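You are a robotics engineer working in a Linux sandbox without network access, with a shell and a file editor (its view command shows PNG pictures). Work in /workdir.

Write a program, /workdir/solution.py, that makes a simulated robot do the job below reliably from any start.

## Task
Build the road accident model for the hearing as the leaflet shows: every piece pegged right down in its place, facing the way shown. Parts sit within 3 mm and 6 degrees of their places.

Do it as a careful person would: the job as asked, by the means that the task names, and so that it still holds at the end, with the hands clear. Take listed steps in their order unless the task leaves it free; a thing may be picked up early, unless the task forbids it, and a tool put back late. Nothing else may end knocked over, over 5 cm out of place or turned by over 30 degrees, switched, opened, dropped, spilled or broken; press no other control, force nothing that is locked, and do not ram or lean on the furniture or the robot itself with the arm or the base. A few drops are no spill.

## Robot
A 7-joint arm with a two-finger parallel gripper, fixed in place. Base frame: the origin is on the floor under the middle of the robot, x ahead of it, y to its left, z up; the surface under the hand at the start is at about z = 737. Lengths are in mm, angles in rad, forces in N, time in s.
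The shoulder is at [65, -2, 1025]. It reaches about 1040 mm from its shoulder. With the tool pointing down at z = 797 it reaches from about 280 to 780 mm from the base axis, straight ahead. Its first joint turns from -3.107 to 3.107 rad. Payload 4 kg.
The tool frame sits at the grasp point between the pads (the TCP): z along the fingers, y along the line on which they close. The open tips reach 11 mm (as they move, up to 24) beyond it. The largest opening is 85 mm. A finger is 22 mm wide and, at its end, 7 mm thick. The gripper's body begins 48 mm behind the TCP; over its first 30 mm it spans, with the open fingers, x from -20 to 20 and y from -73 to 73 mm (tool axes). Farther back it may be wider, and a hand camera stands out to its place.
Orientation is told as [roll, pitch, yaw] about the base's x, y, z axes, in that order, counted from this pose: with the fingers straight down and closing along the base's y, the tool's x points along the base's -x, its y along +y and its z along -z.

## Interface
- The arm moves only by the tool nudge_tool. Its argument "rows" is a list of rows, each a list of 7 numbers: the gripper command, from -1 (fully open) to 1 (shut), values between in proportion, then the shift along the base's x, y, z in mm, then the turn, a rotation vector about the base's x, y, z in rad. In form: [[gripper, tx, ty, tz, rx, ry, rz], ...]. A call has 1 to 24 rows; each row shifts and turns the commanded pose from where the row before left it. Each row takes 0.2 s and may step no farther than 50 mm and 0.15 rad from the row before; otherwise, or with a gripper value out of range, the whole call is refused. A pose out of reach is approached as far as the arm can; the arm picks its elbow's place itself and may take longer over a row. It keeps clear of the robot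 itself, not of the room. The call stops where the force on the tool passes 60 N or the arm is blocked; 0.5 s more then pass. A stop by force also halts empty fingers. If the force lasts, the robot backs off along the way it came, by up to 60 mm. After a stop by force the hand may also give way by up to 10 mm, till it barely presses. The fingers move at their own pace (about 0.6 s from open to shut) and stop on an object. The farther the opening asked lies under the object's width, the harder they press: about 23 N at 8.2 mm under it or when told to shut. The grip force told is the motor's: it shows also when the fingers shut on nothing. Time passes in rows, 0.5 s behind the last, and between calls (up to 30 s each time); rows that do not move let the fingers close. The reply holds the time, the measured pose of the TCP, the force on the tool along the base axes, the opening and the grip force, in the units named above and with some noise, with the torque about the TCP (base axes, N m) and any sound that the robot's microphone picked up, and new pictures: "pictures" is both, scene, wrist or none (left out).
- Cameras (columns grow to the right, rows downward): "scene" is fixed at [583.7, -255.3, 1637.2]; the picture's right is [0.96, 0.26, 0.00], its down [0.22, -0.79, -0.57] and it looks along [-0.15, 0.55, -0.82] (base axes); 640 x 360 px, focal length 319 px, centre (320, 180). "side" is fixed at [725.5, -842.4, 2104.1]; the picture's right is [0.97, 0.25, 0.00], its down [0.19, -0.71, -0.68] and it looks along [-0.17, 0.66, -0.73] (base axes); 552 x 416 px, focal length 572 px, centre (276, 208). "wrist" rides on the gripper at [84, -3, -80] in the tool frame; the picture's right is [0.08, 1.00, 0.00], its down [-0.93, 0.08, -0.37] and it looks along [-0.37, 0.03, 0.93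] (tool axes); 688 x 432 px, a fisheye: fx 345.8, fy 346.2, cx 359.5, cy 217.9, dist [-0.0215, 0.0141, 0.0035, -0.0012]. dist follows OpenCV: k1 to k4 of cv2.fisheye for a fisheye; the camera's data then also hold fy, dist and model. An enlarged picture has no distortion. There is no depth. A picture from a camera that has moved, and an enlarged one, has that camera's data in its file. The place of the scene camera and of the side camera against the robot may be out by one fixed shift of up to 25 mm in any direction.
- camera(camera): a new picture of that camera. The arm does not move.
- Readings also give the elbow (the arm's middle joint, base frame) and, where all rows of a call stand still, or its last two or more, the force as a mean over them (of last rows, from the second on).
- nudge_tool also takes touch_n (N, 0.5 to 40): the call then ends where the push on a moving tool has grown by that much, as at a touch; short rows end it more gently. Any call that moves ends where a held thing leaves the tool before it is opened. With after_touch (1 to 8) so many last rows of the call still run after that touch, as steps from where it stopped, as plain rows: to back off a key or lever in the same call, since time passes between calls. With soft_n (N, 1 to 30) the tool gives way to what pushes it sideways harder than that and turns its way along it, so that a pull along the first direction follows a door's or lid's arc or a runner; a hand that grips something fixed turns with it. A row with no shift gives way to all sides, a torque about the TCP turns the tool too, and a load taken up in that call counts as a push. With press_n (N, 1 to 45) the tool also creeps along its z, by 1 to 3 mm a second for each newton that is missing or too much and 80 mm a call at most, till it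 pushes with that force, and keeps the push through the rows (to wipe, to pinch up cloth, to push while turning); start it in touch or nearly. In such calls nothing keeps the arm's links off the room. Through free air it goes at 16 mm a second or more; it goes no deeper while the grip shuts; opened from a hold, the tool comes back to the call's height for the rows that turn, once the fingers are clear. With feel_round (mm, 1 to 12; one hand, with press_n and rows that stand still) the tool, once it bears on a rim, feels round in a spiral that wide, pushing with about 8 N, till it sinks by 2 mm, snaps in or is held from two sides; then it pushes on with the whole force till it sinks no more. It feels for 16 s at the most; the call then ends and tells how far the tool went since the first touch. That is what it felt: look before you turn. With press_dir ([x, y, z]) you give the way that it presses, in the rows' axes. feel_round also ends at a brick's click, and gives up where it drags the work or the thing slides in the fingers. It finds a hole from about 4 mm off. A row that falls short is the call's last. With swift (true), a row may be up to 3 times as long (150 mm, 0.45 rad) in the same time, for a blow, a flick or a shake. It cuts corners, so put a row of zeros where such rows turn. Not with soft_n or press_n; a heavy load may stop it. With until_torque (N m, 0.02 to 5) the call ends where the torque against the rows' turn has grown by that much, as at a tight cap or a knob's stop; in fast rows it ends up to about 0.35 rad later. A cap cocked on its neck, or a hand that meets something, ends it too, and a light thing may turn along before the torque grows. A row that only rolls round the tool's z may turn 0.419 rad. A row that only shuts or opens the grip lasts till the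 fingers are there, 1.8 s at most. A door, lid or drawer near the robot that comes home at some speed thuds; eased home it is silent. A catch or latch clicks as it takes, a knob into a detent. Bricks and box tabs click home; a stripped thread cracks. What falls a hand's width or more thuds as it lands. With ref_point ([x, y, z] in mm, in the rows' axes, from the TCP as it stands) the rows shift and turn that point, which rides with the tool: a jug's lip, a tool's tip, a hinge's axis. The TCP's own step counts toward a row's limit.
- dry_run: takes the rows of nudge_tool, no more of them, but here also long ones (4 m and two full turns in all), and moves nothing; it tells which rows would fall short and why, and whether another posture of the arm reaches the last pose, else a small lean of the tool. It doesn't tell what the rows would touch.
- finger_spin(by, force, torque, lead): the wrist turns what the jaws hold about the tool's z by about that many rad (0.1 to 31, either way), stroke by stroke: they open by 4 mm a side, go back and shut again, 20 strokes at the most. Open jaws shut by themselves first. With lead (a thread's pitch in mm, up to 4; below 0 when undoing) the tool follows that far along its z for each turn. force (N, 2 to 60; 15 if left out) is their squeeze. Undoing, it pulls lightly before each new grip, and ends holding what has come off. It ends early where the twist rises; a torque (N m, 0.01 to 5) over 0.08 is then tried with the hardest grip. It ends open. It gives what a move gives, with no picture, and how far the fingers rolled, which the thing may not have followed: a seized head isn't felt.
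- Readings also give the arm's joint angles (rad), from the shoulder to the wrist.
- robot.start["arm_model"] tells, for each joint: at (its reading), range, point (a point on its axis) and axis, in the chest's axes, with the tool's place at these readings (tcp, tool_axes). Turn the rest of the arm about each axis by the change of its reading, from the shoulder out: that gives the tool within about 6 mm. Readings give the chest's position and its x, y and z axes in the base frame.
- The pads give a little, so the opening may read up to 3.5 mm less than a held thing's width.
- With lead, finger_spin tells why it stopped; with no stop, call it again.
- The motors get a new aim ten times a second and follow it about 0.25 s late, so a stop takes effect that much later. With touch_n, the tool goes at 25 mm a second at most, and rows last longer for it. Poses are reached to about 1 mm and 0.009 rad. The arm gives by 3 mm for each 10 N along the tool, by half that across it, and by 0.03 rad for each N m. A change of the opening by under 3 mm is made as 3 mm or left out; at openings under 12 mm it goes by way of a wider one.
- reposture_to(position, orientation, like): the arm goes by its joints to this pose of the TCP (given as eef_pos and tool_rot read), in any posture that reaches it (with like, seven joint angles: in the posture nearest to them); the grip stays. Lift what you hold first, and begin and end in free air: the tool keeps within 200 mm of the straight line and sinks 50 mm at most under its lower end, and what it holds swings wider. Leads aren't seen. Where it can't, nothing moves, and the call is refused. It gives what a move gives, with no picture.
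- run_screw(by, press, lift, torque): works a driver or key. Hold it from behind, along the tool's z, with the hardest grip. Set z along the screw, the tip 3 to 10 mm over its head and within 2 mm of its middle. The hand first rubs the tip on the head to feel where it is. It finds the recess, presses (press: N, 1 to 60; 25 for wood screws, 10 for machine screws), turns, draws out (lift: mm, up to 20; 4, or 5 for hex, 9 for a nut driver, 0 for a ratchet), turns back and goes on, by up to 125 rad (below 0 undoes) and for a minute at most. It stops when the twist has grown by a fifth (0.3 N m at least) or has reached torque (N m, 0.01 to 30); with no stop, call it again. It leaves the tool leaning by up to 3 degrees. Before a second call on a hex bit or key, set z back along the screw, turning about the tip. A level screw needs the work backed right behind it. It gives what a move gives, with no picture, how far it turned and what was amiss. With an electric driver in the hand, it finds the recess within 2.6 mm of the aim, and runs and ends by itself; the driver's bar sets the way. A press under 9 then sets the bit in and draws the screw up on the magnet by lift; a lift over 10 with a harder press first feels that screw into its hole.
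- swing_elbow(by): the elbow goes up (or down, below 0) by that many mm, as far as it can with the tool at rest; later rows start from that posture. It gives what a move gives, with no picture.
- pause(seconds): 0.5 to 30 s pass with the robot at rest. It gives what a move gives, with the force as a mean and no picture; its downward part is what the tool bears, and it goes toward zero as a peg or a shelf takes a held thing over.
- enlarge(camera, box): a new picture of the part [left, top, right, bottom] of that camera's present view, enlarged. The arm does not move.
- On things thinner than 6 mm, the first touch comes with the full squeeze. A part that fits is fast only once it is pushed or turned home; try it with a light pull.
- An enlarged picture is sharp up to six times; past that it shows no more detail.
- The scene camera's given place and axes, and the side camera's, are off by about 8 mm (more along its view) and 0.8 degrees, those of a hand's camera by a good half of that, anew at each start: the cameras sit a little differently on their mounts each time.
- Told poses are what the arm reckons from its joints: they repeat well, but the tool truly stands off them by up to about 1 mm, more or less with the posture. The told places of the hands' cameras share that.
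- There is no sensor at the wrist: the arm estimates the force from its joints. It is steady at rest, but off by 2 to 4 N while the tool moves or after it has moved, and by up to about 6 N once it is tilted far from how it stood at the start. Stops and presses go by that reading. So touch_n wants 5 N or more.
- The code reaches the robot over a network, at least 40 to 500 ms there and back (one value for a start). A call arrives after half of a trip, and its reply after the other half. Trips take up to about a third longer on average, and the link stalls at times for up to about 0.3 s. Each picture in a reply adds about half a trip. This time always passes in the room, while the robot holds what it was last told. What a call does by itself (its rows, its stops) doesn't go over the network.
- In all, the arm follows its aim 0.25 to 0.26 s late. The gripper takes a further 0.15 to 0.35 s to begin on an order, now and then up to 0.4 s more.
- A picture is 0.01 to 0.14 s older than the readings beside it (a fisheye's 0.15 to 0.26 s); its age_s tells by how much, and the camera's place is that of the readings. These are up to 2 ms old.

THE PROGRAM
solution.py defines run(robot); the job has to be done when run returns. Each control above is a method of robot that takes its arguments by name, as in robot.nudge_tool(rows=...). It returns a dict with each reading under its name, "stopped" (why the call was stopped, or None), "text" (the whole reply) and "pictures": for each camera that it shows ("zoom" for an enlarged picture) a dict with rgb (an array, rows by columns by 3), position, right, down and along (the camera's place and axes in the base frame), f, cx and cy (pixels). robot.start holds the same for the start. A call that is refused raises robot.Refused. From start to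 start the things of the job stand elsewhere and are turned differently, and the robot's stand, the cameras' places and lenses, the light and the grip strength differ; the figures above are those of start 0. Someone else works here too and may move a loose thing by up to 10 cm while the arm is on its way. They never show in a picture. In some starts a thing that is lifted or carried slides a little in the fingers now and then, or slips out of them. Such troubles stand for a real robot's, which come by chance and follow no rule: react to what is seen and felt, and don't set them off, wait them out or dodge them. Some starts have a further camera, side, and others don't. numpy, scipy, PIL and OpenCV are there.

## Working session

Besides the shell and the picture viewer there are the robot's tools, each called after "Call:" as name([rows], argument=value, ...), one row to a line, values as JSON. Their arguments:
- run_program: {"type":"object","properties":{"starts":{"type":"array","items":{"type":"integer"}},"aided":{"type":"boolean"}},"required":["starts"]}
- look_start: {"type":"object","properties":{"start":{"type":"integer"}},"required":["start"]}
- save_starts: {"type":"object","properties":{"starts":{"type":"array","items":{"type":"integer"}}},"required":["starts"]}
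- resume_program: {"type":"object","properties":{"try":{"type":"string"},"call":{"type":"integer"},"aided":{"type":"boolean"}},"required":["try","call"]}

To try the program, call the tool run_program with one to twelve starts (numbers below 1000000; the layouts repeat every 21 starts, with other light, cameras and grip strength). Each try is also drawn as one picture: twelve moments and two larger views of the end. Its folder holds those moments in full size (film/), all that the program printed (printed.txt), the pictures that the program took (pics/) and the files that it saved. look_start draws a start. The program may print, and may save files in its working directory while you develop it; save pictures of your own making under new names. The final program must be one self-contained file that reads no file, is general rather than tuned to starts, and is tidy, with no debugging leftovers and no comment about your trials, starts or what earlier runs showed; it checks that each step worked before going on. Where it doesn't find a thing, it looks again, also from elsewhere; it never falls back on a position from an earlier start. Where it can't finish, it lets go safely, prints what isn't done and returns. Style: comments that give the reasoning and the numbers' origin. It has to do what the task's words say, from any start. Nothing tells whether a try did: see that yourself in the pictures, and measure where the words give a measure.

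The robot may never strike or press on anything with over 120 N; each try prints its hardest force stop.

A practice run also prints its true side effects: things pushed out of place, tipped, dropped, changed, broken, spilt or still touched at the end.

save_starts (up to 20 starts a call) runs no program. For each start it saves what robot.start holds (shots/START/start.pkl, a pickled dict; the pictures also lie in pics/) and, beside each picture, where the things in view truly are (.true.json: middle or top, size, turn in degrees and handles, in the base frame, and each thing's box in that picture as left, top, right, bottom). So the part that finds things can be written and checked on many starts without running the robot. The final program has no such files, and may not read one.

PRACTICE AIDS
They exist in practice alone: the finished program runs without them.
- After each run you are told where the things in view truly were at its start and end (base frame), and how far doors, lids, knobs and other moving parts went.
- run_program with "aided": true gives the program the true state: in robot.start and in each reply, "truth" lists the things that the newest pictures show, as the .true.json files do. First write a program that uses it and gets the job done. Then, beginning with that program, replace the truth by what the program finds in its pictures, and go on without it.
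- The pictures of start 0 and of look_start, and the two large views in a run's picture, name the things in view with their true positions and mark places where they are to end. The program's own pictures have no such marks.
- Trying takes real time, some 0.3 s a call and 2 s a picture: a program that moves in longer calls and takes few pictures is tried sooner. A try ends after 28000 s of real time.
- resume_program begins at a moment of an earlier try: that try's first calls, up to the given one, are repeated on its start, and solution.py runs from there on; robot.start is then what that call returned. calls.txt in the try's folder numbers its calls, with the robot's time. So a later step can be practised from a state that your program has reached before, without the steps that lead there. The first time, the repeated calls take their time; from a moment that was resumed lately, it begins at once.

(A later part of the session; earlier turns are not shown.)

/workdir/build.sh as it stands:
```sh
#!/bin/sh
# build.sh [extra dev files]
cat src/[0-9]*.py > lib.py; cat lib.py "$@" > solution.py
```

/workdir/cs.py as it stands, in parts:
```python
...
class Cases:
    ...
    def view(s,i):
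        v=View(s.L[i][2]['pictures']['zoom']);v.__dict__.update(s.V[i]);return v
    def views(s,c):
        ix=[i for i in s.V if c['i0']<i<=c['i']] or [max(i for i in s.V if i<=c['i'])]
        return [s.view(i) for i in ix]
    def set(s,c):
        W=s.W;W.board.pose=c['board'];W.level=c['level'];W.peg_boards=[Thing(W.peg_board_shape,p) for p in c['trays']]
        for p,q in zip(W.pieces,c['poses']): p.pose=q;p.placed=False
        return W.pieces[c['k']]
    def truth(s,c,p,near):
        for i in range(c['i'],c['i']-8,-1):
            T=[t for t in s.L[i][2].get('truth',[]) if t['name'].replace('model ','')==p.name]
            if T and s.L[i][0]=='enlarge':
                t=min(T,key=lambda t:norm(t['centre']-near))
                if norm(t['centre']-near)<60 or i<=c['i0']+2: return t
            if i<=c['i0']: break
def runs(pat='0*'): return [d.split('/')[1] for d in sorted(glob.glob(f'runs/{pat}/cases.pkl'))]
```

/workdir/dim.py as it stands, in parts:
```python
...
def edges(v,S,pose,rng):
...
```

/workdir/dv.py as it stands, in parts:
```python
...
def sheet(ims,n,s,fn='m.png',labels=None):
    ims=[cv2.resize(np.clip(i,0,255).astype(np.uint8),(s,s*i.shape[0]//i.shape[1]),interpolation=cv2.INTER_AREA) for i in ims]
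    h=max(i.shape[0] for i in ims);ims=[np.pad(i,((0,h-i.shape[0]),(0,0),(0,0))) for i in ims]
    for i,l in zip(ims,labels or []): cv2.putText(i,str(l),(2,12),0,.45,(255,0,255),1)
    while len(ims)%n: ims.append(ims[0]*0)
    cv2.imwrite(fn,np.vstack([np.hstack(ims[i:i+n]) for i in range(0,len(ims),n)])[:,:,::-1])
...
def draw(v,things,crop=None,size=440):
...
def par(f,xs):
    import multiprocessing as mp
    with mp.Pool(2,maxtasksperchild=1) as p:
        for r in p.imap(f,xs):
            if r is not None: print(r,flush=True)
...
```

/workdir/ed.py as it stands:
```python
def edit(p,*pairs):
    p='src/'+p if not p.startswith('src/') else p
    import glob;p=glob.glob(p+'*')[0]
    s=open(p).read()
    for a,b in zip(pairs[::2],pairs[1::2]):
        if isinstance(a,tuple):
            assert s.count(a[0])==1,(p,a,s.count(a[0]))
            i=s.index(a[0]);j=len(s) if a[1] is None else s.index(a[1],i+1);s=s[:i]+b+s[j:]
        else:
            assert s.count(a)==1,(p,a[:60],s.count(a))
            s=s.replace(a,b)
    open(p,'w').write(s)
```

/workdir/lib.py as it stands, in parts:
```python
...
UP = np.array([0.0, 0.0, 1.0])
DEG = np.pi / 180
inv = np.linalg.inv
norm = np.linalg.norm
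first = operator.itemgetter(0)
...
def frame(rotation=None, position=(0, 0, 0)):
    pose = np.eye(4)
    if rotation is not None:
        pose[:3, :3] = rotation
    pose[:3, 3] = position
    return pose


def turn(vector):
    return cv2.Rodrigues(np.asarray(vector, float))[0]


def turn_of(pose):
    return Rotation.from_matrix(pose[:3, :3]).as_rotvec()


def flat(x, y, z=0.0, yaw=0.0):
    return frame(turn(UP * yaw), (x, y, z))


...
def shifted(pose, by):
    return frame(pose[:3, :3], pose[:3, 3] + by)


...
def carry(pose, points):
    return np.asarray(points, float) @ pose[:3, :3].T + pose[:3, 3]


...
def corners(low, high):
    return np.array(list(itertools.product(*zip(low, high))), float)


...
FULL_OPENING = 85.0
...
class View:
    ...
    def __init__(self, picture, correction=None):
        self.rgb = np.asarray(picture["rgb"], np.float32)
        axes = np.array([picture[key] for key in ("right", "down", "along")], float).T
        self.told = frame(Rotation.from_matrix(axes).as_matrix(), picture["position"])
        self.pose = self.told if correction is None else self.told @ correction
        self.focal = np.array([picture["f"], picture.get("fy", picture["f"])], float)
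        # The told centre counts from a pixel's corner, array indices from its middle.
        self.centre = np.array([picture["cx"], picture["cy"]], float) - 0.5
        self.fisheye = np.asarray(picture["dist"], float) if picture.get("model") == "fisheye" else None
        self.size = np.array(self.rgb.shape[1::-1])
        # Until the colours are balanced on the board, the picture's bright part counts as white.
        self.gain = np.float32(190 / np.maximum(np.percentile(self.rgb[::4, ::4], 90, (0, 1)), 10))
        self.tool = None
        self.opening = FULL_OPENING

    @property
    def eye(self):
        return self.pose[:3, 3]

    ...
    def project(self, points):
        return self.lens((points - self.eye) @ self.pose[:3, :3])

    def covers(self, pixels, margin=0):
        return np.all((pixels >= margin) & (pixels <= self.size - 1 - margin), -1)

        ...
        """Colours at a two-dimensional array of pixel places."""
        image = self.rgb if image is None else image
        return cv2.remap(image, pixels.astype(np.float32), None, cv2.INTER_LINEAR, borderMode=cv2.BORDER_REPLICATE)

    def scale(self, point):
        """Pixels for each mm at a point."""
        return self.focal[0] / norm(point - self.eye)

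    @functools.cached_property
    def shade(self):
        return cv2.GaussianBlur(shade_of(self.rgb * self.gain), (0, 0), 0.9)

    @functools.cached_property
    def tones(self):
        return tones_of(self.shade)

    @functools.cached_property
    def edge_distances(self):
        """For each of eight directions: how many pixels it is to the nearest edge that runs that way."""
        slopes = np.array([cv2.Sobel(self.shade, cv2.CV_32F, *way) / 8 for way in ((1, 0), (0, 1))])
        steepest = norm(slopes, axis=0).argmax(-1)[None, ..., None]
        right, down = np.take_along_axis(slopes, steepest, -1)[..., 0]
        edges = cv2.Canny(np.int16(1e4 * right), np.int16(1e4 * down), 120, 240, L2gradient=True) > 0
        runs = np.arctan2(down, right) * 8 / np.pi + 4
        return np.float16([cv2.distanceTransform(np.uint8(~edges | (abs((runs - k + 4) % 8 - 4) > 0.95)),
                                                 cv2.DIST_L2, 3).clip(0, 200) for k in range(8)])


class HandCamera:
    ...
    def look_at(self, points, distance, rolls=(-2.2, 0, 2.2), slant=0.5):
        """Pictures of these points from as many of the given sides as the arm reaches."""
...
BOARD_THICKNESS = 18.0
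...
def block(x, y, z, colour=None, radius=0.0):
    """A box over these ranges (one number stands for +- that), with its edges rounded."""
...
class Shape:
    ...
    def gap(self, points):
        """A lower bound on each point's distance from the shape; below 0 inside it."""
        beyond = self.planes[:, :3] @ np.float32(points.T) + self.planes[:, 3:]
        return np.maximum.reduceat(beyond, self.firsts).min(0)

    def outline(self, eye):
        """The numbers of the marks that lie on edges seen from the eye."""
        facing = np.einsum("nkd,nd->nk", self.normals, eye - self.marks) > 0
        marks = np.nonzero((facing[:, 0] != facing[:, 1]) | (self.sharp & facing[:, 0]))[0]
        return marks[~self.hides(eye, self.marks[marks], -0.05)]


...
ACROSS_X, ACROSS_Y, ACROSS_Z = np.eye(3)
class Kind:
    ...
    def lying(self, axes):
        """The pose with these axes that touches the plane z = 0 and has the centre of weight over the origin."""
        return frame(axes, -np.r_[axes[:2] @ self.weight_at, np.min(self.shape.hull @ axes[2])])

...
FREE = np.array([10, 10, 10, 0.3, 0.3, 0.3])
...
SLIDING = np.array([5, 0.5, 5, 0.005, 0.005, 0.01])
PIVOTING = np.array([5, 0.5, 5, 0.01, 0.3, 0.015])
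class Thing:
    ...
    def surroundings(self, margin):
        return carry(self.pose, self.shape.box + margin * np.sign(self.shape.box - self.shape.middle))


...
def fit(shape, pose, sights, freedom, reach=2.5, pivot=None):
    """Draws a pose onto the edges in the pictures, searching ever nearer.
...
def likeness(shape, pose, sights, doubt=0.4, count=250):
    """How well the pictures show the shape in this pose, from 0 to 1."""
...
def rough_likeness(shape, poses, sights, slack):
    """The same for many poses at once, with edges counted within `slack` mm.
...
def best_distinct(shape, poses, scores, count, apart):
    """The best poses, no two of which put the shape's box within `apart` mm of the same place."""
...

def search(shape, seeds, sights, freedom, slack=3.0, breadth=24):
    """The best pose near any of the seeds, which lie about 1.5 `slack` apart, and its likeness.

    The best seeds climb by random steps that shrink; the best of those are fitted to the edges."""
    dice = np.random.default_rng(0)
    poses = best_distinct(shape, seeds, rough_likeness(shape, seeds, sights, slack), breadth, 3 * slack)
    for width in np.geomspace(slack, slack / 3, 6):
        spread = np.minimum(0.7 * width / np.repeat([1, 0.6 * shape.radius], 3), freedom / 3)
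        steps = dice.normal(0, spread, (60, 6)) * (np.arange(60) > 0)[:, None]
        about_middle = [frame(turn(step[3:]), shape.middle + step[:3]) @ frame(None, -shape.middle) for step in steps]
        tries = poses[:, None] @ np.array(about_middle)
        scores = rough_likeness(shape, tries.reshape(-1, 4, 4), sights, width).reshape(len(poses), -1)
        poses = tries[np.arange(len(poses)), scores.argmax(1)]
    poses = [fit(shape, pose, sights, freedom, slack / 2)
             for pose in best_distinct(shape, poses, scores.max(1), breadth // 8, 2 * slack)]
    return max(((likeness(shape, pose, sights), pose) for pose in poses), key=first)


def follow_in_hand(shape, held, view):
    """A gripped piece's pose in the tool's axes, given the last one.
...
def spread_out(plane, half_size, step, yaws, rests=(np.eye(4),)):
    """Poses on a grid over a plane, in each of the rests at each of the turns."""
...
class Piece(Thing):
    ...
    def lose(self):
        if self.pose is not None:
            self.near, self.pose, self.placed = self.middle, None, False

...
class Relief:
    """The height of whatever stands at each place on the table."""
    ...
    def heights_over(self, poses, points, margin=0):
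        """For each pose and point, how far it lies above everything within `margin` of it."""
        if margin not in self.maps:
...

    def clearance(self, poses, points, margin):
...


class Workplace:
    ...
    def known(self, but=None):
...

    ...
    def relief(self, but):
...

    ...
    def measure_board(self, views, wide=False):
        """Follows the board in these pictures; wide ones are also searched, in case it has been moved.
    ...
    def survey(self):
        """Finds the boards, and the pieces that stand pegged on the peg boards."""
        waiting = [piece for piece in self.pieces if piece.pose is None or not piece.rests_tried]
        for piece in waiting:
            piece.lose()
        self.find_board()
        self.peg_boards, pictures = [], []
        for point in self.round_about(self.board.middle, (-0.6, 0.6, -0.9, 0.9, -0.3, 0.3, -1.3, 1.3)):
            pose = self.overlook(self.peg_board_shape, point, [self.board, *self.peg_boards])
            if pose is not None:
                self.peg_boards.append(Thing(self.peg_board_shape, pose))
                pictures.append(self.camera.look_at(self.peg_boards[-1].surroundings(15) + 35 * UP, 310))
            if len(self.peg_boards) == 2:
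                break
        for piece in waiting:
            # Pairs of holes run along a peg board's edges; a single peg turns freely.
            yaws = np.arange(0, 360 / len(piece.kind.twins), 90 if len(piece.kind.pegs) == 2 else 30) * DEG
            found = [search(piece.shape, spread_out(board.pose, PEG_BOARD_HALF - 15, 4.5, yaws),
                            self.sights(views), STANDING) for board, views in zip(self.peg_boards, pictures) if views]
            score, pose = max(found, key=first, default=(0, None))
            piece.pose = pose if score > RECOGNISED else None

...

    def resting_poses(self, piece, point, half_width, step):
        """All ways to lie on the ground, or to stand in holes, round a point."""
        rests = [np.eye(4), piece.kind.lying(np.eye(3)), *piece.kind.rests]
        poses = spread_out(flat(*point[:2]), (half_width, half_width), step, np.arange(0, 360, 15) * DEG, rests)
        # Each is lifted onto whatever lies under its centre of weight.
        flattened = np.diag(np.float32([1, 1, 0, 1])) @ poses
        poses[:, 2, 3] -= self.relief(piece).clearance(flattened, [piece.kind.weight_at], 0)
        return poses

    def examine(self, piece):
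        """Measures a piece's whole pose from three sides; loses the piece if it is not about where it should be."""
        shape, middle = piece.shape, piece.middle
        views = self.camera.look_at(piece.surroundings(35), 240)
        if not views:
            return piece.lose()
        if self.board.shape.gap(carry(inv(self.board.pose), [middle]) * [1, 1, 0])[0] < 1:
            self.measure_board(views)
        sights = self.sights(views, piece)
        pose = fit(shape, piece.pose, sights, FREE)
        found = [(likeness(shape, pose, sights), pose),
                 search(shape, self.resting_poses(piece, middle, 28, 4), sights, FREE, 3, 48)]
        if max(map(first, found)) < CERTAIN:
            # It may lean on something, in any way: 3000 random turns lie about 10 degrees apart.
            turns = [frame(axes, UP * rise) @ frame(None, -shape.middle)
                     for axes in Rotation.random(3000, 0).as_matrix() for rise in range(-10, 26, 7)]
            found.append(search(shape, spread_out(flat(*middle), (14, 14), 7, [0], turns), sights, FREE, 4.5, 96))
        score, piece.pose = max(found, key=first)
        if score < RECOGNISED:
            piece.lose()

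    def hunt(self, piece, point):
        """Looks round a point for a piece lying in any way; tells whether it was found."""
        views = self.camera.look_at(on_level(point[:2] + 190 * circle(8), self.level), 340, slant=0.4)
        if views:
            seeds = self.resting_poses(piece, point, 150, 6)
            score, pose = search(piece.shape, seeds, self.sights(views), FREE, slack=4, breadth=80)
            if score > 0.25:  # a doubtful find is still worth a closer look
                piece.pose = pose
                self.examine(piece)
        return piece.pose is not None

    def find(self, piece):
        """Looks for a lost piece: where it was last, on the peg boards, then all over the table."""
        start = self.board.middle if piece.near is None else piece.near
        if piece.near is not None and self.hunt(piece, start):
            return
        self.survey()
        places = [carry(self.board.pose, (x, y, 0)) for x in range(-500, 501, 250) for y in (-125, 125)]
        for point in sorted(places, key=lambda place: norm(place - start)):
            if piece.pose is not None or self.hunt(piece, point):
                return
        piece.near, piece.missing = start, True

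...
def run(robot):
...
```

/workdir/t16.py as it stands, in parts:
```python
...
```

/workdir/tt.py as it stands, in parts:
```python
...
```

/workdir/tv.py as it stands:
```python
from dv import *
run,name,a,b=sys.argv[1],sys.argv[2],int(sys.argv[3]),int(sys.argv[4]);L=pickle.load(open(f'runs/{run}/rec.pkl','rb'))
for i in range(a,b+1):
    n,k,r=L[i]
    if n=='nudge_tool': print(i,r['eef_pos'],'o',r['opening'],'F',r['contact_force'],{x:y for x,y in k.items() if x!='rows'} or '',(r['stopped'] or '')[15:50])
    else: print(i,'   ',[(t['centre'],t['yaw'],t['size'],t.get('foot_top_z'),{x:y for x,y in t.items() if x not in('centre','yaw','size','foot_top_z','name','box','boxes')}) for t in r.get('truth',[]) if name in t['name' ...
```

View /workdir/m.png

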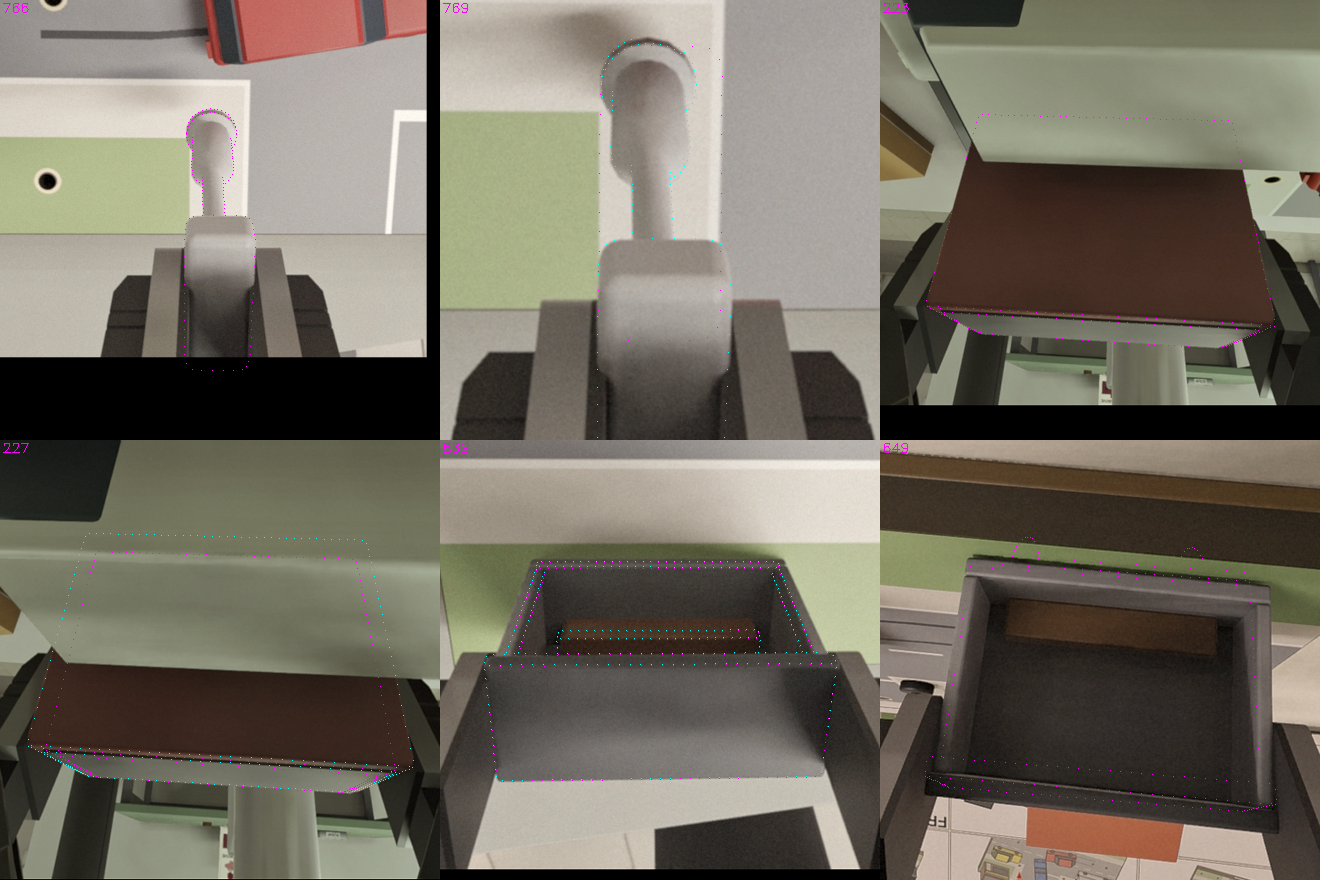

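```bash
cd /workdir && python - <<'E'
from ed import edit
edit('60_',('def follow_in_hand(','def spread_out('),'''def follow_in_hand(shape, held, sight, knocked):
    """A gripped piece's pose in the tool's axes, given the last one.

    One picture tells little about depth and pitch, so a change is believed only if it fits clearly better.
    Slides are common; a turn between the pads is looked for only after a knock or if nothing else fits."""
    tool, sights = sight.view.tool, [sight]
    pads, expected = tool @ frame(None, 12 * UP), tool @ held
    found = [(likeness(shape, expected, sights), expected)]
    for margin, freedom, pitches in ((0.02, SLIDING, [0]), (0.06, PIVOTING, range(-30, 31, 2))):
        seeds = np.array([pads @ frame(turn([0, pitch * DEG, 0]), (x, 0, z)) @ inv(pads) @ expected
                          for x in range(-14, 15, 2) for z in range(-12, 17, 2) for pitch in pitches])
        for start in (expected, *best_distinct(shape, seeds, rough_likeness(shape, seeds, sights, 1.2), 5, 3)):
            pose = fit(shape, start, sights, freedom, 1.5, pads)
            change = inv(pads) @ pose @ inv(expected) @ pads
            doubt = margin + 0.004 * norm(change[:3, 3]) + 0.5 * norm(turn_of(change))
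            found.append((likeness(shape, pose, sights) - doubt, pose))
        score, pose = max(found, key=first)
        if score > RECOGNISED and not knocked:
            break
    return inv(tool) @ pose if score > 0.3 else held


''','''# How far a fit may''','''# True poses reach a likeness of 0.6 to 0.95 and false ones seldom 0.4. A board reaches less, as things stand on it.
RECOGNISED = 0.5
CERTAIN = 0.7
BOARD_RECOGNISED = 0.38

# How far a fit may''')
edit('70_',('# True poses reach','class Piece'),'\n')
edit('55_','block(24.5, (0.6, 11), (12.5, 16), "bark")','block(24.5, (-1.5, 11), (12.5, 16), "bark")')
E
./build.sh; cat > t15.py <<'E'
from cs import *
# in-hand measurement against the truth; SLIDE=1 adds pretended slides
SL=int(os.environ.get('SLIDE',0))
def f(run):
    K=Cases(run);out=[];last=None;E=[];dice=np.random.default_rng(1)
    for c in K.C:
        if c['what']!='look_in_hand' or run[-3:]=='105' and 294<c['i']<330: continue
        p=K.set(c);v=K.views(c)[0]
        if last is None or not np.allclose(last,c['held']):
            held=c['held'];last=c['held1'];n=0
            if run<'013' and np.ptp(np.reshape(K.L[c['i']][1]['box'],(2,2)),axis=0)[0]>380: continue
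        last=c['held1'];n+=1;s=SL*dice.uniform(2,11)*(v.tool[2,:3] if dice.random()<.7 else ACROSS_X*dice.choice([-1,1]))*[1,0,1]
        if SL and n>3: continue
        p.pose=v.tool@held;S=K.W.sights([v],p)[0];h=follow_in_hand(p.shape,shifted(held,s),S,n==1);P=v.tool@h;t=K.truth(c,p,P[:3,3])
        if not SL: held=h
        if t is None: continue
        e=lambda P:(carry(P,p.shape.middle)-t['centre'],np.arccos(min(1,P[2,2]))/DEG-t.get('tilt',0))
        d,a=e(P);E.append((norm(d),abs(a)));l=likeness(p.shape,P,[S])
        if norm(d)>3 or abs(a)>2.6 or l<.5: out.append(f"  {c['i']} {p.name[:6]} w{c['width']} {l:.2f} d{(d@v.tool[:3,:3]).round(1)} a{a:.1f} tilt{t.get('tilt',0)} s{s.round()}")
    return '\n'.join([f'{run} n{len(E)} mean {np.mean(E,0).round(1)} max {np.max(E,0).round(1)}']+out[:12])
par(f,runs(sys.argv[1] if sys.argv[1:] else '0*'))
E
python t15.py; SLIDE=1 python t15.py
```

```text
012_start100 n64 mean [1.4 0.7] max [3.9 2.5]
  770 bus sh w28.0 0.71 d[-3.5 -0.1  1.6] a1.4 tilt0 s[-0.  0. -0.]
012_start101 n38 mean [1.5 0.4] max [3.4 1.2]
  869 bus sh w66.0 0.81 d[-2.4 -0.7  2.3] a0.2 tilt2 s[-0.  0. -0.]
  874 bus sh w66.0 0.79 d[-1.7 -0.4  2.7] a-0.4 tilt3 s[-0. -0. -0.]
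  878 bus sh w66.0 0.78 d[-1.6 -0.3  2.8] a-0.3 tilt2 s[-0.  0. -0.]
012_start102 n18 mean [1.1 0.4] max [1.6 0.9]
012_start103 n26 mean [1.4 0.4] max [3.2 2.1]
  819 traffi w14.0 0.82 d[-2.4  0.5  2. ] a2.1 tilt89 s[ 0. -0. -0.]
012_start104 n6 mean [1.4 0.9] max [1.7 2.5]
012_start105 n36 mean [1.7 0.8] max [ 6.  14.3]
  411 traffi w14.0 0.84 d[ 1.4 -0.5 -3.4] a0.3 tilt0 s[0. 0. 0.]
  413 traffi w14.0 0.82 d[ 1.2 -0.1 -4.2] a0.7 tilt0 s[ 0.  0. -0.]
  416 traffi w14.0 0.83 d[ 1.2 -0.5 -3.6] a0.9 tilt0 s[ 0.  0. -0.]
  589 bus sh w66.0 0.88 d[ 1.9 -0.5  5.7] a-14.3 tilt19 s[ 0.  0. -0.]
012_start100 n50 mean [1.6 0.8] max [7.3 3.6]
  143 van w38 0.65 d[ 1.7 -0.3 -7.1] a2.4 tilt0 s[-0. -0. -9.]
  301 shop w76 0.75 d[-1.4  0.5 -4.1] a3.4 tilt1 s[ 2.  0. -2.]
  304 shop w76 0.68 d[-1.3  0.7 -4.5] a3.6 tilt1 s[ 7. -0. -6.]
  324 house w49.6 0.74 d[ 0.8  0.7 -1.5] a2.8 tilt0 s[-3.  0. -6.]
  643 bus sh w66.0 0.66 d[-0.  -2.4 -3. ] a-1.3 tilt3 s[-7. -0. -7.]
  770 bus sh w28.0 0.71 d[-3.7 -0.   1.8] a1.6 tilt0 s[-0.  0. -4.]
012_start101 n33 mean [1.6 0.4] max [5.4 1.2]
  863 bus sh w66.0 0.75 d[-3.9 -0.4  3.7] a-0.3 tilt2 s[8. 0. 0.]
  869 bus sh w66.0 0.81 d[-2.7 -0.5  2.7] a0.2 tilt2 s[-0.  0. -4.]
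012_start102 n18 mean [1.  0.6] max [1.7 2.1]
012_start103 n26 mean [1.9 0.4] max [11.2  2.1]
  624 hedge w16 0.63 d[ 8.6 -1.3 -7. ] a0.8 tilt0 s[5. 0. 0.]
  721 house w49.6 0.58 d[1.9 0.4 2.8] a-0.3 tilt1 s[-3. -0. -3.]
  767 traffi w14.0 0.74 d[ 1.5 -0.7 -2.6] a0.6 tilt0 s[ -0.   0. -11.]
  819 traffi w14.0 0.83 d[-2.3  0.5  1.8] a2.1 tilt89 s[  1.  -0. -10.]
012_start104 n6 mean [1.4 1. ] max [1.7 2.5]
012_start105 n36 mean [1.7 1. ] max [ 6.  14.3]
  227 shop w76 0.64 d[ 0.1 -0.3 -3.1] a0.1 tilt0 s[-2.  0. -4.]
  341 house w74.0 0.58 d[ 2.4 -0.8 -1.1] a5.4 tilt0 s[-0. -0. -3.]
  411 traffi w14.0 0.84 d[ 1.5 -0.5 -3.5] a0.2 tilt0 s[4. 0. 0.]
  589 bus sh w66.0 0.88 d[ 1.9 -0.5  5.7] a-14.3 tilt19 s[ 1.  0. -2.]
```

```bash
cd /workdir && python t16.py 012_start105:411,416 012_start101:869;  python tv.py 012_start105 light 402 419 | cut -c1-130
```

```text
402 [170.6, 492.8, 820.9] o 26.1 F [-1.5, 0.7, 1.1] {'touch_n': 15} 
403     [([236.0, 496.0, 770.0], 90.0, [16.0, 16.0, 85.0], [760.0, 779.0], {'tilt': 92}), ([712.0, -67.0, 795.0], 17.0, [16.0, 16.
404 [201.3, 494.9, 793.4] o 26.1 F [-1.2, 1.2, 0.8] {'touch_n': 15} 
405 [201.8, 495.2, 793.9] o 13.9 F [-0.6, 1.4, 3.3]  
406 [201.4, 495.0, 807.7] o 13.9 F [-1.5, 0.9, 0.5]  
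407 [202.1, 494.9, 901.5] o 13.9 F [-1.9, 1.7, 0.7]  
408 [476.3, 376.9, 901.0] o 13.9 F [-1.5, 1.1, 0.8]  
409     [([494.0, 394.0, 867.0], -44.0, [16.0, 16.0, 85.0], [825.0, 910.0], {'tilt': 0}), ([712.0, -67.0, 795.0], 17.0, [16.0, 16.
410 [476.9, 378.0, 856.6] o 13.9 F [-1.8, 0.2, 2.2] {'touch_n': 15} 
411     [([495.0, 395.0, 823.0], -44.0, [16.0, 16.0, 85.0], [780.0, 865.0], {'tilt': 0}), ([712.0, -67.0, 795.0], 17.0, [16.0, 16.
412 [478.5, 378.5, 844.3] o 13.9 F [-1.6, 1.2, 0.2] {'touch_n': 15} 
413     [([497.0, 396.0, 810.0], -45.0, [16.0, 16.0, 85.0], [768.0, 853.0], {'tilt': 0}), ([712.0, -67.0, 795.0], 17.0, [16.0, 16.
414 [476.6, 377.0, 844.3] o 13.9 F [-1.3, 0.7, 1.0]  
415 [476.5, 378.0, 828.8] o 13.9 F [-1.6, -1.0, 7.6] {'touch_n': 8} 
416     [([495.0, 395.0, 795.0], -45.0, [16.0, 16.0, 85.0], [752.0, 837.0], {'tilt': 0}), ([712.0, -67.0, 795.0], 17.0, [16.0, 16.
417 [476.3, 377.8, 828.8] o 25.7 F [-1.3, -0.5, 0.6]  
418 [454.5, 355.8, 850.8] o 25.7 F [-1.5, 0.4, 1.3]  
419     [([495.0, 395.0, 795.0], -45.0, [16.0, 16.0, 85.0], [752.0, 837.0], {'tilt': 0}), ([712.0, -67.0, 795.0], 17.0, [16.0, 16.Traceback (most recent call last):
  File "/workdir/t16.py", line 9, in <module>
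    last=c['held1'];h0=held;held=follow_in_hand(p.shape,held,v);S=[Sight(v)]
                                 ~~~~~~~~~~~~~~^^^^^^^^^^^^^^^^
TypeError: follow_in_hand() missing 1 required positional argument: 'knocked'
```

View /workdir/m.png

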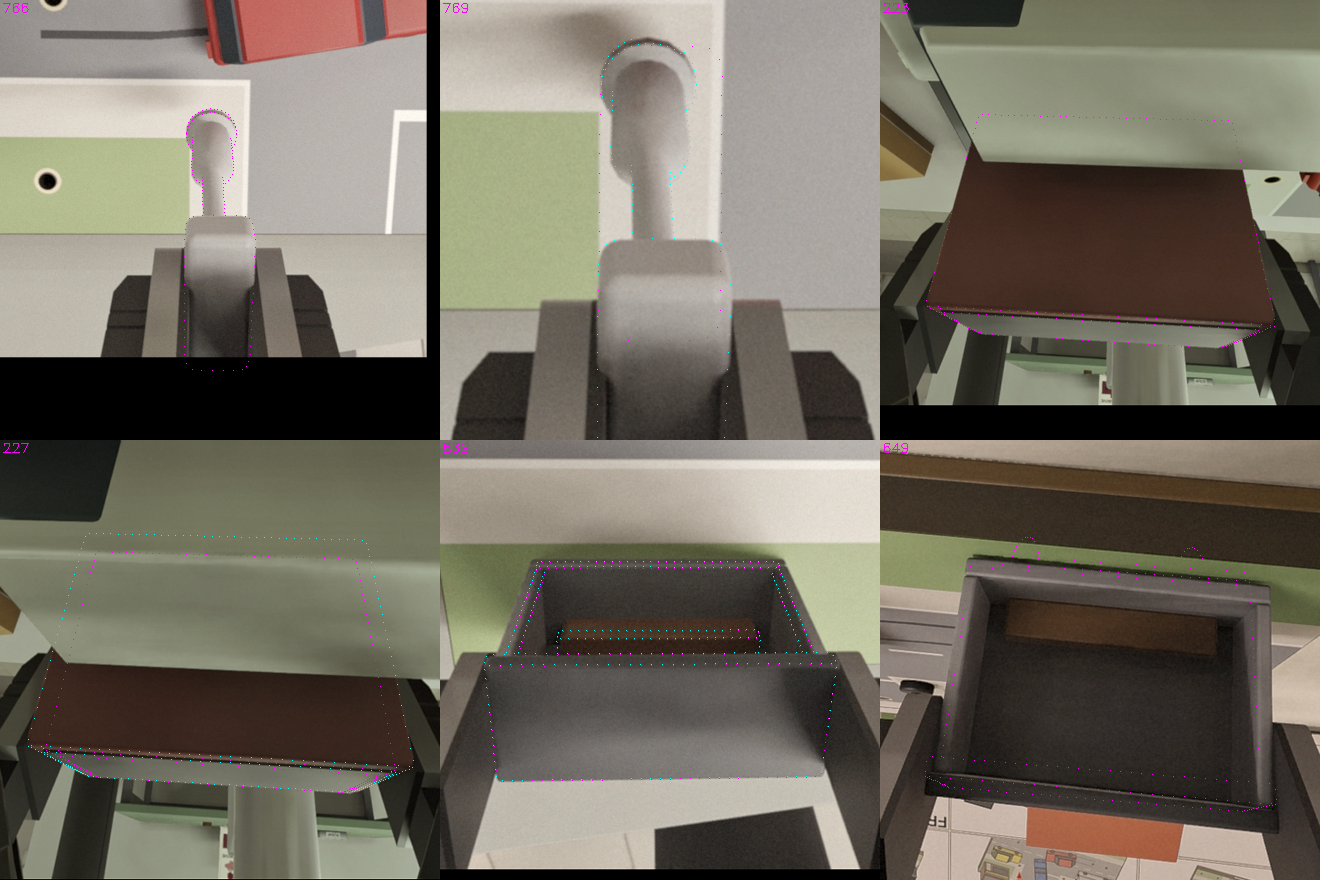

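```bash
cd /workdir && sed -i 's/held=follow_in_hand(p.shape,held,v);S=\[Sight(v)\]/p.pose=v.tool@held;S=K.W.sights([v],p);held=follow_in_hand(p.shape,held,S[0],0)/' t16.py && cat > t17.py <<'E'
from cs import *
# examine against the truth
def judge(K,c,p,P,S):
    t=K.truth(c,p,carry(c['poses'][c['k']],p.shape.middle));tt='unseen' if t is None else f"true {(t['centre']-carry(c['poses'][c['k']],p.shape.middle)).round()} tilt{t.get('tilt',0)}"
    if P is None: return False,f'lost {tt}'
    l=likeness(p.shape,P,S);ok=t is not None and norm(carry(P,p.shape.middle)-t['centre'])<3 and abs(np.arccos(min(1,P[2,2]))/DEG-t.get('tilt',0))<4
    h=K.W.relief(p).heights_over([P],p.shape.marks)[0]
    return ok,f"{l:.2f}" if ok else f"WRONG {l:.2f} tilt{np.arccos(min(1,P[2,2]))/DEG:.0f} low {h.min():.0f} {tt}"
def f(run):
    K=Cases(run);good=[];out=[];seen=[]
    for c in K.C:
        if c['what']!='examine' or c['i']==c['i0']: continue
        p=K.set(c);V=K.views(c);K.W.camera.look_at=lambda *a,**k:V;S=K.W.sights(V,p);K.W.examine(p);ok,s=judge(K,c,p,p.pose,S)
        if ok: good.append(f"{p.name[:4]}{s}")
        else: out.append(f"  {c['i']} {p.name} n{len(V)} {s}")
    return '\n'.join([run+' '+' '.join(good)]+out)
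if __name__=='__main__': par(f,runs(sys.argv[1] if sys.argv[1:] else '0*'))
E
time python t17.py
```

```text
012_start100 yell0.81 hedg0.89 hedg0.91 shop0.75 shop0.78 traf0.76 stre0.83 stre0.83 stre0.82 stre0.83 bus 0.65 tree0.82 traf0.85 bus 0.85 traf0.85
  496 street lamp n3 WRONG 0.68 tilt89 low -1 true [ 19.  33. -43.] tilt91
012_start101 red 0.79 van0.78 hedg0.85 hedg0.82 traf0.83 traf0.79 traf0.82 traf0.76 traf0.76 traf0.79 tree0.79
  296 traffic light n3 lost true [-24. 104.   8.] tilt109
  332 traffic light n3 lost true [  41. -166.   19.] tilt0
  368 traffic light n3 lost true [  55. -295.   50.] tilt0
  386 traffic light n3 lost true [  72. -144.   42.] tilt0
  404 traffic light n3 lost true [  55. -295.   43.] tilt0
  416 traffic light n3 lost true [ 64. 424.   9.] tilt109
  537 traffic light n3 lost true [-83.  64.  13.] tilt109
  660 traffic light n3 WRONG 0.52 tilt106 low -28 true [-78.  67.  12.] tilt109
  778 street lamp n3 lost true [-114. -179. -798.] tilt91
  790 street lamp n3 lost true [ -82. -316. -750.] tilt91
  826 street lamp n3 lost true [-103. -104. -752.] tilt91
  838 street lamp n3 lost true [-124. -371. -742.] tilt91
  850 street lamp n3 WRONG 0.56 tilt86 low -8 true [-421. -318. -747.] tilt91
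012_start102 blue0.86 red 0.84 yell0.84 shop0.86 shop0.79
  237 shop n3 WRONG 0.88 tilt179 low -2 unseen
  262 shop n3 WRONG 0.88 tilt180 low -3 unseen
012_start103 blue0.84 red 0.82 yell0.85 van0.83 hous0.84 hous0.87 traf0.81 traf0.85 traf0.82
  905 street lamp n3 lost true [-62.  -8.   8.] tilt78
012_start104 blue0.80
012_start105 red 0.82 hedg0.94 shop0.88 shop0.88 hous0.76 traf0.72 traf0.79 traf0.71 traf0.80 bus 0.58
  323 house n3 WRONG 0.55 tilt68 low -2 true [-15. -38.   4.] tilt62
real	4m24.189s
user	8m25.172s
sys	0m1.686s
```

```bash
cd /workdir && cat > t18.py <<'E'
from cs import *
ims=[];lab=[]
for a in sys.argv[1:]:
    run,n=a.split(':');K=Cases(run);n=int(n)
    c=[c for c in K.C if c['i']==n and c['what']=='examine'][0];p=K.set(c);t=K.truth(c,p,p.middle);V=K.views(c);K.W.camera.look_at=lambda *a,**k:V;P0=p.pose;K.W.examine(p)
    H=[h for h in K.C if h['i']==n and h['what']=='hunt']
    for v in (K.views(H[0])[:3] if H else V):
        ims.append(draw(v,[(p.shape,P) for P in (P0,p.pose) if P is not None],np.vstack([t['centre']+corners([-40]*3,[40]*3)*[1,1,.2],carry(P0,p.shape.box)]),330));lab.append(a[-7:])
sheet(ims,3,330,labels=lab)
E
python t18.py 012_start100:496 012_start101:296 012_start103:905
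```

```text
(no output)
```

View /workdir/m.png

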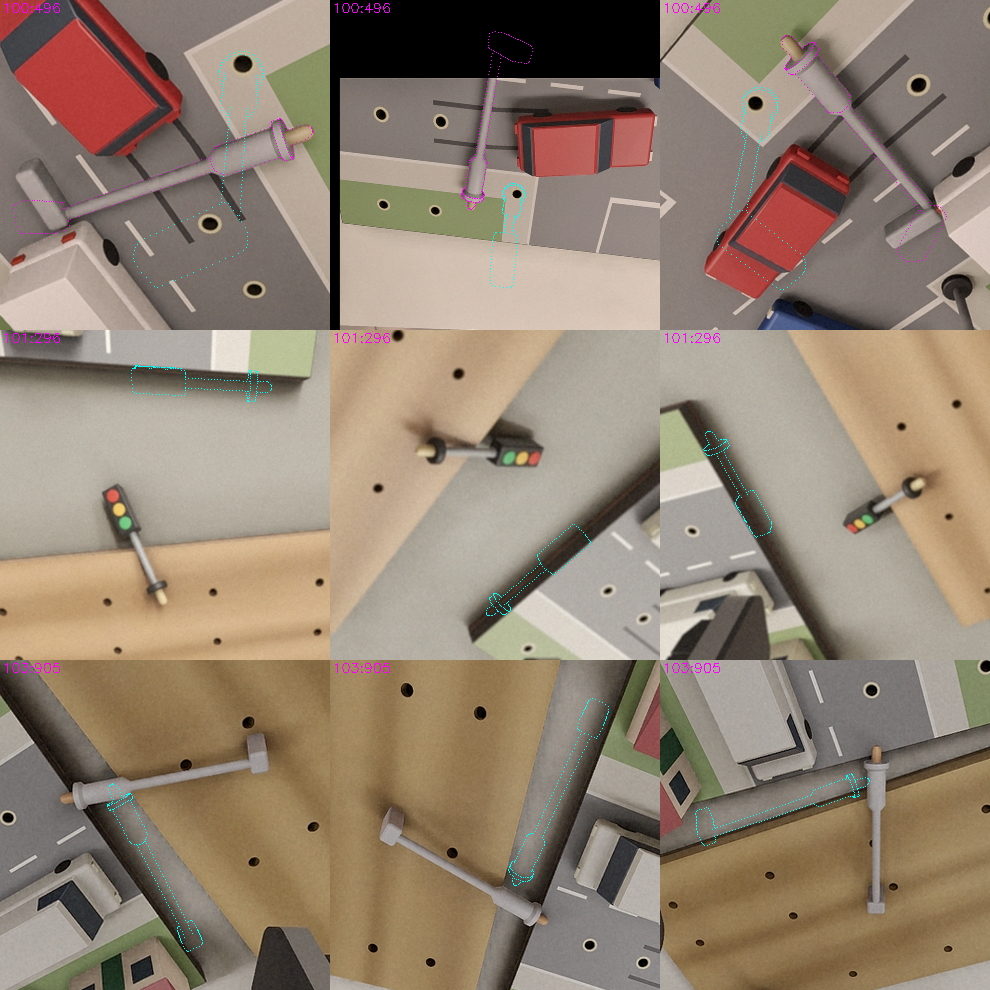

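```bash
cd /workdir && python - <<'E'
from ed import edit
edit('30_','''        self.opening = FULL_OPENING

    @property
    def eye''','''        self.opening = FULL_OPENING
        self.explained = np.zeros(self.rgb.shape[:2], np.uint8)

    @property
    def eye''',
'''    @functools.cached_property
    def shade(self):''','''    def ignore_edges_of(self, thing):
        """Keeps a known thing's edges from passing for those of another."""
        shape = thing.shape
        marks = shape.outline(carry(inv(thing.pose), self.eye))
        reach = (shape.tangents * shape.lengths[:, None] / 2)[marks]
        ends = self.project(carry(thing.pose, np.stack([shape.marks[marks] - reach, shape.marks[marks] + reach], 1)))
        cv2.polylines(self.explained, np.int32(ends[self.covers(ends).all(1)].round()), False, 1, 5)

    @functools.cached_property
    def shade(self):''',
'''120, 240, L2gradient=True) > 0
''','''120, 240, L2gradient=True) > 0
        edges &= self.explained == 0
''')
edit('60_',('def search(','    dice = np'),'''def candidates(shape, seeds, sights, freedom, slack=3.0, breadth=24):
    """Likely poses near the seeds, which lie about 1.5 `slack` apart, as (likeness, pose), the best first.

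    The best seeds climb by random steps that shrink; the best of those are fitted to the edges."""
''','''    return max(((likeness(shape, pose, sights), pose) for pose in poses), key=first)

''','''    return sorted(((likeness(shape, pose, sights), pose) for pose in poses), key=first, reverse=True)


def search(*arguments, **options):
    return candidates(*arguments, **options)[0]

''')
edit('70_',('    def resting_poses(','    def find(self'),'''    def resting_poses(self, piece, point, half_width, step):
        """All ways to stand in holes, to lie on the ground or to lean over a step, round a point."""
        kind, relief, yaws = piece.kind, self.relief(piece), np.arange(0, 360, 15) * DEG
        body = piece.shape.marks[::len(piece.shape.marks) // 50]
        plane, found = flat(*point[:2]), []
        for rest in (np.eye(4), kind.lying(np.eye(3)), *kind.rests):
            poses = spread_out(plane, (half_width, half_width), step, yaws, [rest])
            # Each is lifted onto whatever lies under its centre of weight.
            flattened = np.diag(np.float32([1, 1, 0, 1])) @ poses
            poses[:, 2, 3] -= relief.clearance(flattened, [kind.weight_at], 0)
            found.append(poses)
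            # On uneven ground it also leans, in the way that brings its centre of weight lowest.
            poses = poses[np.ptp(relief.heights_over(flattened, body), axis=1) > 5]
            leans = [frame(turn(angle * DEG * axis @ rest[:3, :3]), kind.weight_at) @ frame(None, -kind.weight_at)
                     for axis in on_level(circle(8)) for angle in (12, 24, 38)]
            leaning = poses @ np.float32(leans)[:, None]
            gaps = np.array([relief.clearance(series, body, 0) for series in leaning])
            leaning[..., 2, 3] -= gaps
            found.append(leaning[gaps.argmax(0), np.arange(len(poses))])
        return np.vstack(found)

    def is_supported(self, piece, pose):
        """Whether a pose neither floats in the air nor cuts into a board or the table."""
        marks = piece.shape.marks
        ground = Relief(self.board.middle, self.level - BOARD_THICKNESS, [self.board, *self.peg_boards])
        sunk = ground.heights_over([pose], marks[marks[:, 2] > 0]) < -4
        return sunk.mean() < 0.08 and self.relief(piece).clearance([pose], marks, 4)[0] < 4

    def identify(self, piece, sights):
        """The likeness and the whole pose of a piece that lies within a few centimetres of where it is thought to."""
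        shape, middle = piece.shape, piece.middle

        def best():
            return max([find for find in found if self.is_supported(piece, find[1])], key=first, default=(0, piece.pose))

        pose = fit(shape, piece.pose, sights, FREE)
        found = [(likeness(shape, pose, sights), pose)]
        found += candidates(shape, self.resting_poses(piece, middle, 28, 4), sights, FREE, 3, 48)
        if best()[0] < CERTAIN:
            # It may lean on something, in any way: 3000 random turns lie about 10 degrees apart.
            turns = [frame(axes, UP * rise) @ frame(None, -shape.middle)
                     for axes in Rotation.random(3000, 0).as_matrix() for rise in range(-10, 26, 7)]
            found += candidates(shape, spread_out(flat(*middle), (14, 14), 7, [0], turns), sights, FREE, 4.5, 96)
        # A piece looks much the same when turned about its own upright.
        found += candidates(shape, spread_out(best()[1], (0, 0), 1, np.arange(0, 360, 15) * DEG), sights, FREE, 2, 32)
        return best()

    def examine(self, piece):
        """Measures a piece's whole pose from three sides; loses the piece if it is not about where it should be."""
        for _ in range(2):
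            middle = piece.middle
            views = self.camera.look_at(piece.surroundings(35), 240)
            if views and self.board.shape.gap(carry(inv(self.board.pose), [middle]) * [1, 1, 0])[0] < 1:
                self.measure_board(views)
            score, piece.pose = self.identify(piece, self.sights(views, piece)) if views else (0, piece.pose)
            # Found off the pictures' middle, it may reach out of them, so they are taken again.
            if score < DOUBTFUL or norm(piece.middle - middle) < 20:
                break
        if score < RECOGNISED:
            piece.lose()
            piece.near = middle

    def hunt(self, piece, point):
        """Looks round a point for a piece lying in any way; tells whether it was found."""
        views = self.camera.look_at(on_level(point[:2] + 190 * circle(8), self.level), 340, slant=0.4)
        for view, board in itertools.product(views, [self.board, *self.peg_boards]):
            view.ignore_edges_of(board)
        seeds, examined = self.resting_poses(piece, point, 150, 6), []
        for score, pose in candidates(piece.shape, seeds, self.sights(views), FREE, 4, 120) if views else []:
            middle = carry(pose, piece.shape.middle)
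            if score > DOUBTFUL and len(examined) < 2 and all(norm(middle - other) > 30 for other in examined):
                examined.append(middle)
                piece.pose = pose
                self.examine(piece)
                if piece.pose is not None:
                    return True
        return False

''','''        waiting = [piece for piece in self.pieces if piece.pose is None or not piece.rests_tried]
''','''        waiting = [piece for piece in self.pieces if piece.pose is None or not piece.rests_tried]
        # Of two pieces that look the same, the one that has not been touched is the one still on a peg board.
        waiting.sort(key=lambda piece: len(piece.rests_tried))
''')
edit('60_','''RECOGNISED = 0.5
CERTAIN''','''DOUBTFUL = 0.3
RECOGNISED = 0.5
CERTAIN''')
E
./build.sh; cat > t19.py <<'E'
from cs import *
import lib
# hunts against the truth: rank and score of the true find, best false one
def f(run):
    K=Cases(run);out=[]
    for c in K.C:
        if c['what']!='hunt' or c['i']==c['i0']: continue
        ex=[e for e in K.C if e['what']=='examine' and c['i0']<e['i']<=c['i']];c=dict(c,i=ex[0]['i0'] if ex else c['i'])
        p=K.set(c);V=K.views(c);W=K.W;t=K.truth(c,p,c['point']);t0=time.process_time()
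        inside=t is not None and abs(t['centre']-c['point'])[:2].max()<150 and t['centre'][2]>700 and not any(norm(q.middle-t['centre'])<8 for q in W.known())
        if not inside and len(out)%3: out.append('');continue
        for v,b in itertools.product(V,[W.board,*W.peg_boards]): v.ignore_edges_of(b)
        F=candidates(p.shape,W.resting_poses(p,c['point'],150,6),W.sights(V),FREE,4,120)
        near=[inside and norm(carry(P,p.shape.middle)-t['centre'])<25 for s,P in F]
        out.append(f"{c['i']}{p.name[:4]}n{len(V)} "+(f"{max([s for (s,P),n in zip(F,near) if n],default=0):.2f}" if inside else '-')+f"/{max([s for (s,P),n in zip(F,near) if not n],default=0):.2f}")
    return run+f' t{time.process_time()-t0:.0f} '+'; '.join(x for x in out if x)
if __name__=='__main__': par(f,runs(sys.argv[1] if sys.argv[1:] else '0*'))
E
time python t19.py
```

```text
012_start100 t0 96yelln3 0.70/0.00; 171hedgn3 0.68/0.00; 247shopn3 0.73/0.31; 379trafn3 0.70/0.00; 431stren3 0.79/0.38; 515stren3 0.76/0.00; 572stren3 0.73/0.00; 623bus n3 0.55/0.00
012_start101 t17 74red n3 0.69/0.00; 148vann3 0.71/0.00; 200hedgn3 0.79/0.00; 290trafn3 0.70/0.37; 374trafn3 -/0.26; 398trafn3 -/0.33; 422trafn3 0.70/0.38; 487trafn3 0.70/0.41; 531trafn3 0.69/0.37; 567trafn3 0.72/0.41; 610trafn3 0.69/0.39; 654trafn3 0.69/0.42; 690trafn3 0.73/0.00; 720trafn3 0.58/0.39; 832stren3 -/0.33; 906treen3 0.64/0.00
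012_start102 t38 53bluen3 0.78/0.00; 104red n3 0.74/0.00; 156yelln3 0.77/0.00; 231shopn3 -/0.86; 282shopn3 0.84/0.00
Still running in the background as job /tmp/bash_jobs.1000/eb53109e559b (pid 5578).
```

```bash
cd /workdir && python tt.py 012_start101 425 480 f; python tv.py 012_start101 light 444 450 | cut -c1-140; python tt.py 012_start104 107 99999 | grep -v -e 'yellow' -e survey -e confirm -e 'not where' | head -30
```

```text
428 examine traffic light 0.82 [283 547 780] yaw -115 up [-0.02 -0.94 -0.33] t375 
428 hunt True at [460 589 768] 
428 == traffic light w14.0/26 lean 0>0 skew 0 to [-52 55] 
430 confirm True 0.63 [731 24 768] yaw -11 u 
433 confirm True 0.75 [731 24 768] yaw -10 u 
435 grip 14.0 F[2.8 -2 0.6] 
439 look_in_hand 0.78/0.91 slid [-1.6 -0 1.5] 0.1 at [-0.5 -1.5 56.3][0.1 0.2 0.3] 
441 look_in_hand 0.81/0.82 slid [0.5 -0 -0.8] -0.1 at [-0.1 1.7 29.1][-0 0.3 -0.1] 
443 look_in_hand 0.80/0.80 slid [0.1 -0 -0 ] 0.1 at [0.3 -0.1 15.3][0.3 -0.2 -0.1] 
446 look_in_hand 0.80/0.81 slid [-0.3 0 0.4] 0.0 at [0 -0.6 -1.4][0.3 -0.1 -0.1] 
449 confirm True 0.87 [0 0.2 -0.4][0 0 -0.8] 
449 == traffic light w14.0/26 lean 50>60 skew 4 to [83 55] 
452 confirm True 0.86 [283 547 780] yaw -115 
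455 confirm True 0.88 [282 548 780] yaw -114 
456 send row 3: touch z797.0 o25.6 ['touch_n'] 
456 !! pick row 3: touchd; the commanded pose now lies on the row's line, as far along as the tool got 
444 [520.7, 388.1, 856.6] o 14.0 F [0.6, 1.3, 1.4]  
445 [520.7, 388.2, 840.2] o 14.0 F [0.2, -0.5, 5.2] {'touch_n': 8} 
446     [([311.0, 534.0, 770.0], -116.0, [16.0, 16.0, 85.0], [748.0, 791.0], {'tilt': 109}), ([521.0, 388.0, 800.0], -54.0, [16.0, 16.0, 85.
447 [520.8, 388.3, 840.2] o 26.0 F [1.5, 0.1, 0.1]  
448 [520.8, 387.7, 878.0] o 26.0 F [0.3, -1.0, -1.4]  
449     [([311.0, 534.0, 770.0], -116.0, [16.0, 16.0, 85.0], [748.0, 791.0], {'tilt': 109}), ([522.0, 388.0, 800.0], -54.0, [16.0, 16.0, 85.
450 [520.8, 388.1, 911.9] o 85.3 F [0.7, -0.1, -1.6]  
173 hunt False at [696 131 778] 
239 hunt False at [696 131 778] 
305 hunt False at [696 131 778] 
402 hunt False at [696 131 777] 
499 hunt False at [695 131 778] 
535 hunt False at [571 95 769] 
547 hunt False at [753 267 769] 
559 hunt False at [743 -86 770] 
571 hunt False at [925 86 769] 
583 hunt False at [399 277 769] 
589 hunt False at [581 449 768] 
595 hunt False at [227 458 769] 
607 hunt False at [409 630 768] 
619 hunt False at [56 640 768] 
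631 hunt False at [237 812 768] 
631 == van w38/50 lean 0>0 skew 0 to [-130 16] 
641 DROP van 
660 examine van 0.84 [418 497 789] yaw 135 up [-0 1 -0.06] t840 
660 == van w40/52 lean 7>57 skew 0 to [-284 -133] [-0.36 0.5 0.78] 
682 examine van 0.77 [223 484 789] yaw 113 up [-0 1 -0.05] t846 
682 == van w40/52 lean 6>57 skew 0 to [-284 -133] [-0.36 0.5 0.78] 
705 examine van 0.21 [228 487 789] yaw 111 up [-0.01 1 -0.05] t868 
705 == van w40/52 lean 6>57 skew 0 to [-284 -133] [-0.36 0.5 0.78] 
728 examine van 0.80 [218 481 789] yaw 116 up [-0 1 -0.05] t873 
728 == van w40/52 lean 7>57 skew 0 to [-284 -133] [-0.36 0.5 0.78] 
751 examine van 0.75 [226 486 789] yaw 111 up [-0.01 1 -0.05] t879 
751 == van w40/52 lean 6>57 skew 0 to [-284 -133] [-0.36 0.5 0.78] 
774 examine van 0.80 [219 479 789] yaw 121 up [-0.01 1 -0.05] t885 
774 == van w40/52 lean 6>57 skew 0 to [-284 -133] [-0.36 0.5 0.78] 
797 examine van 0.74 [222 484 789] yaw 113 up [-0.01 1 -0.05] t891 
```

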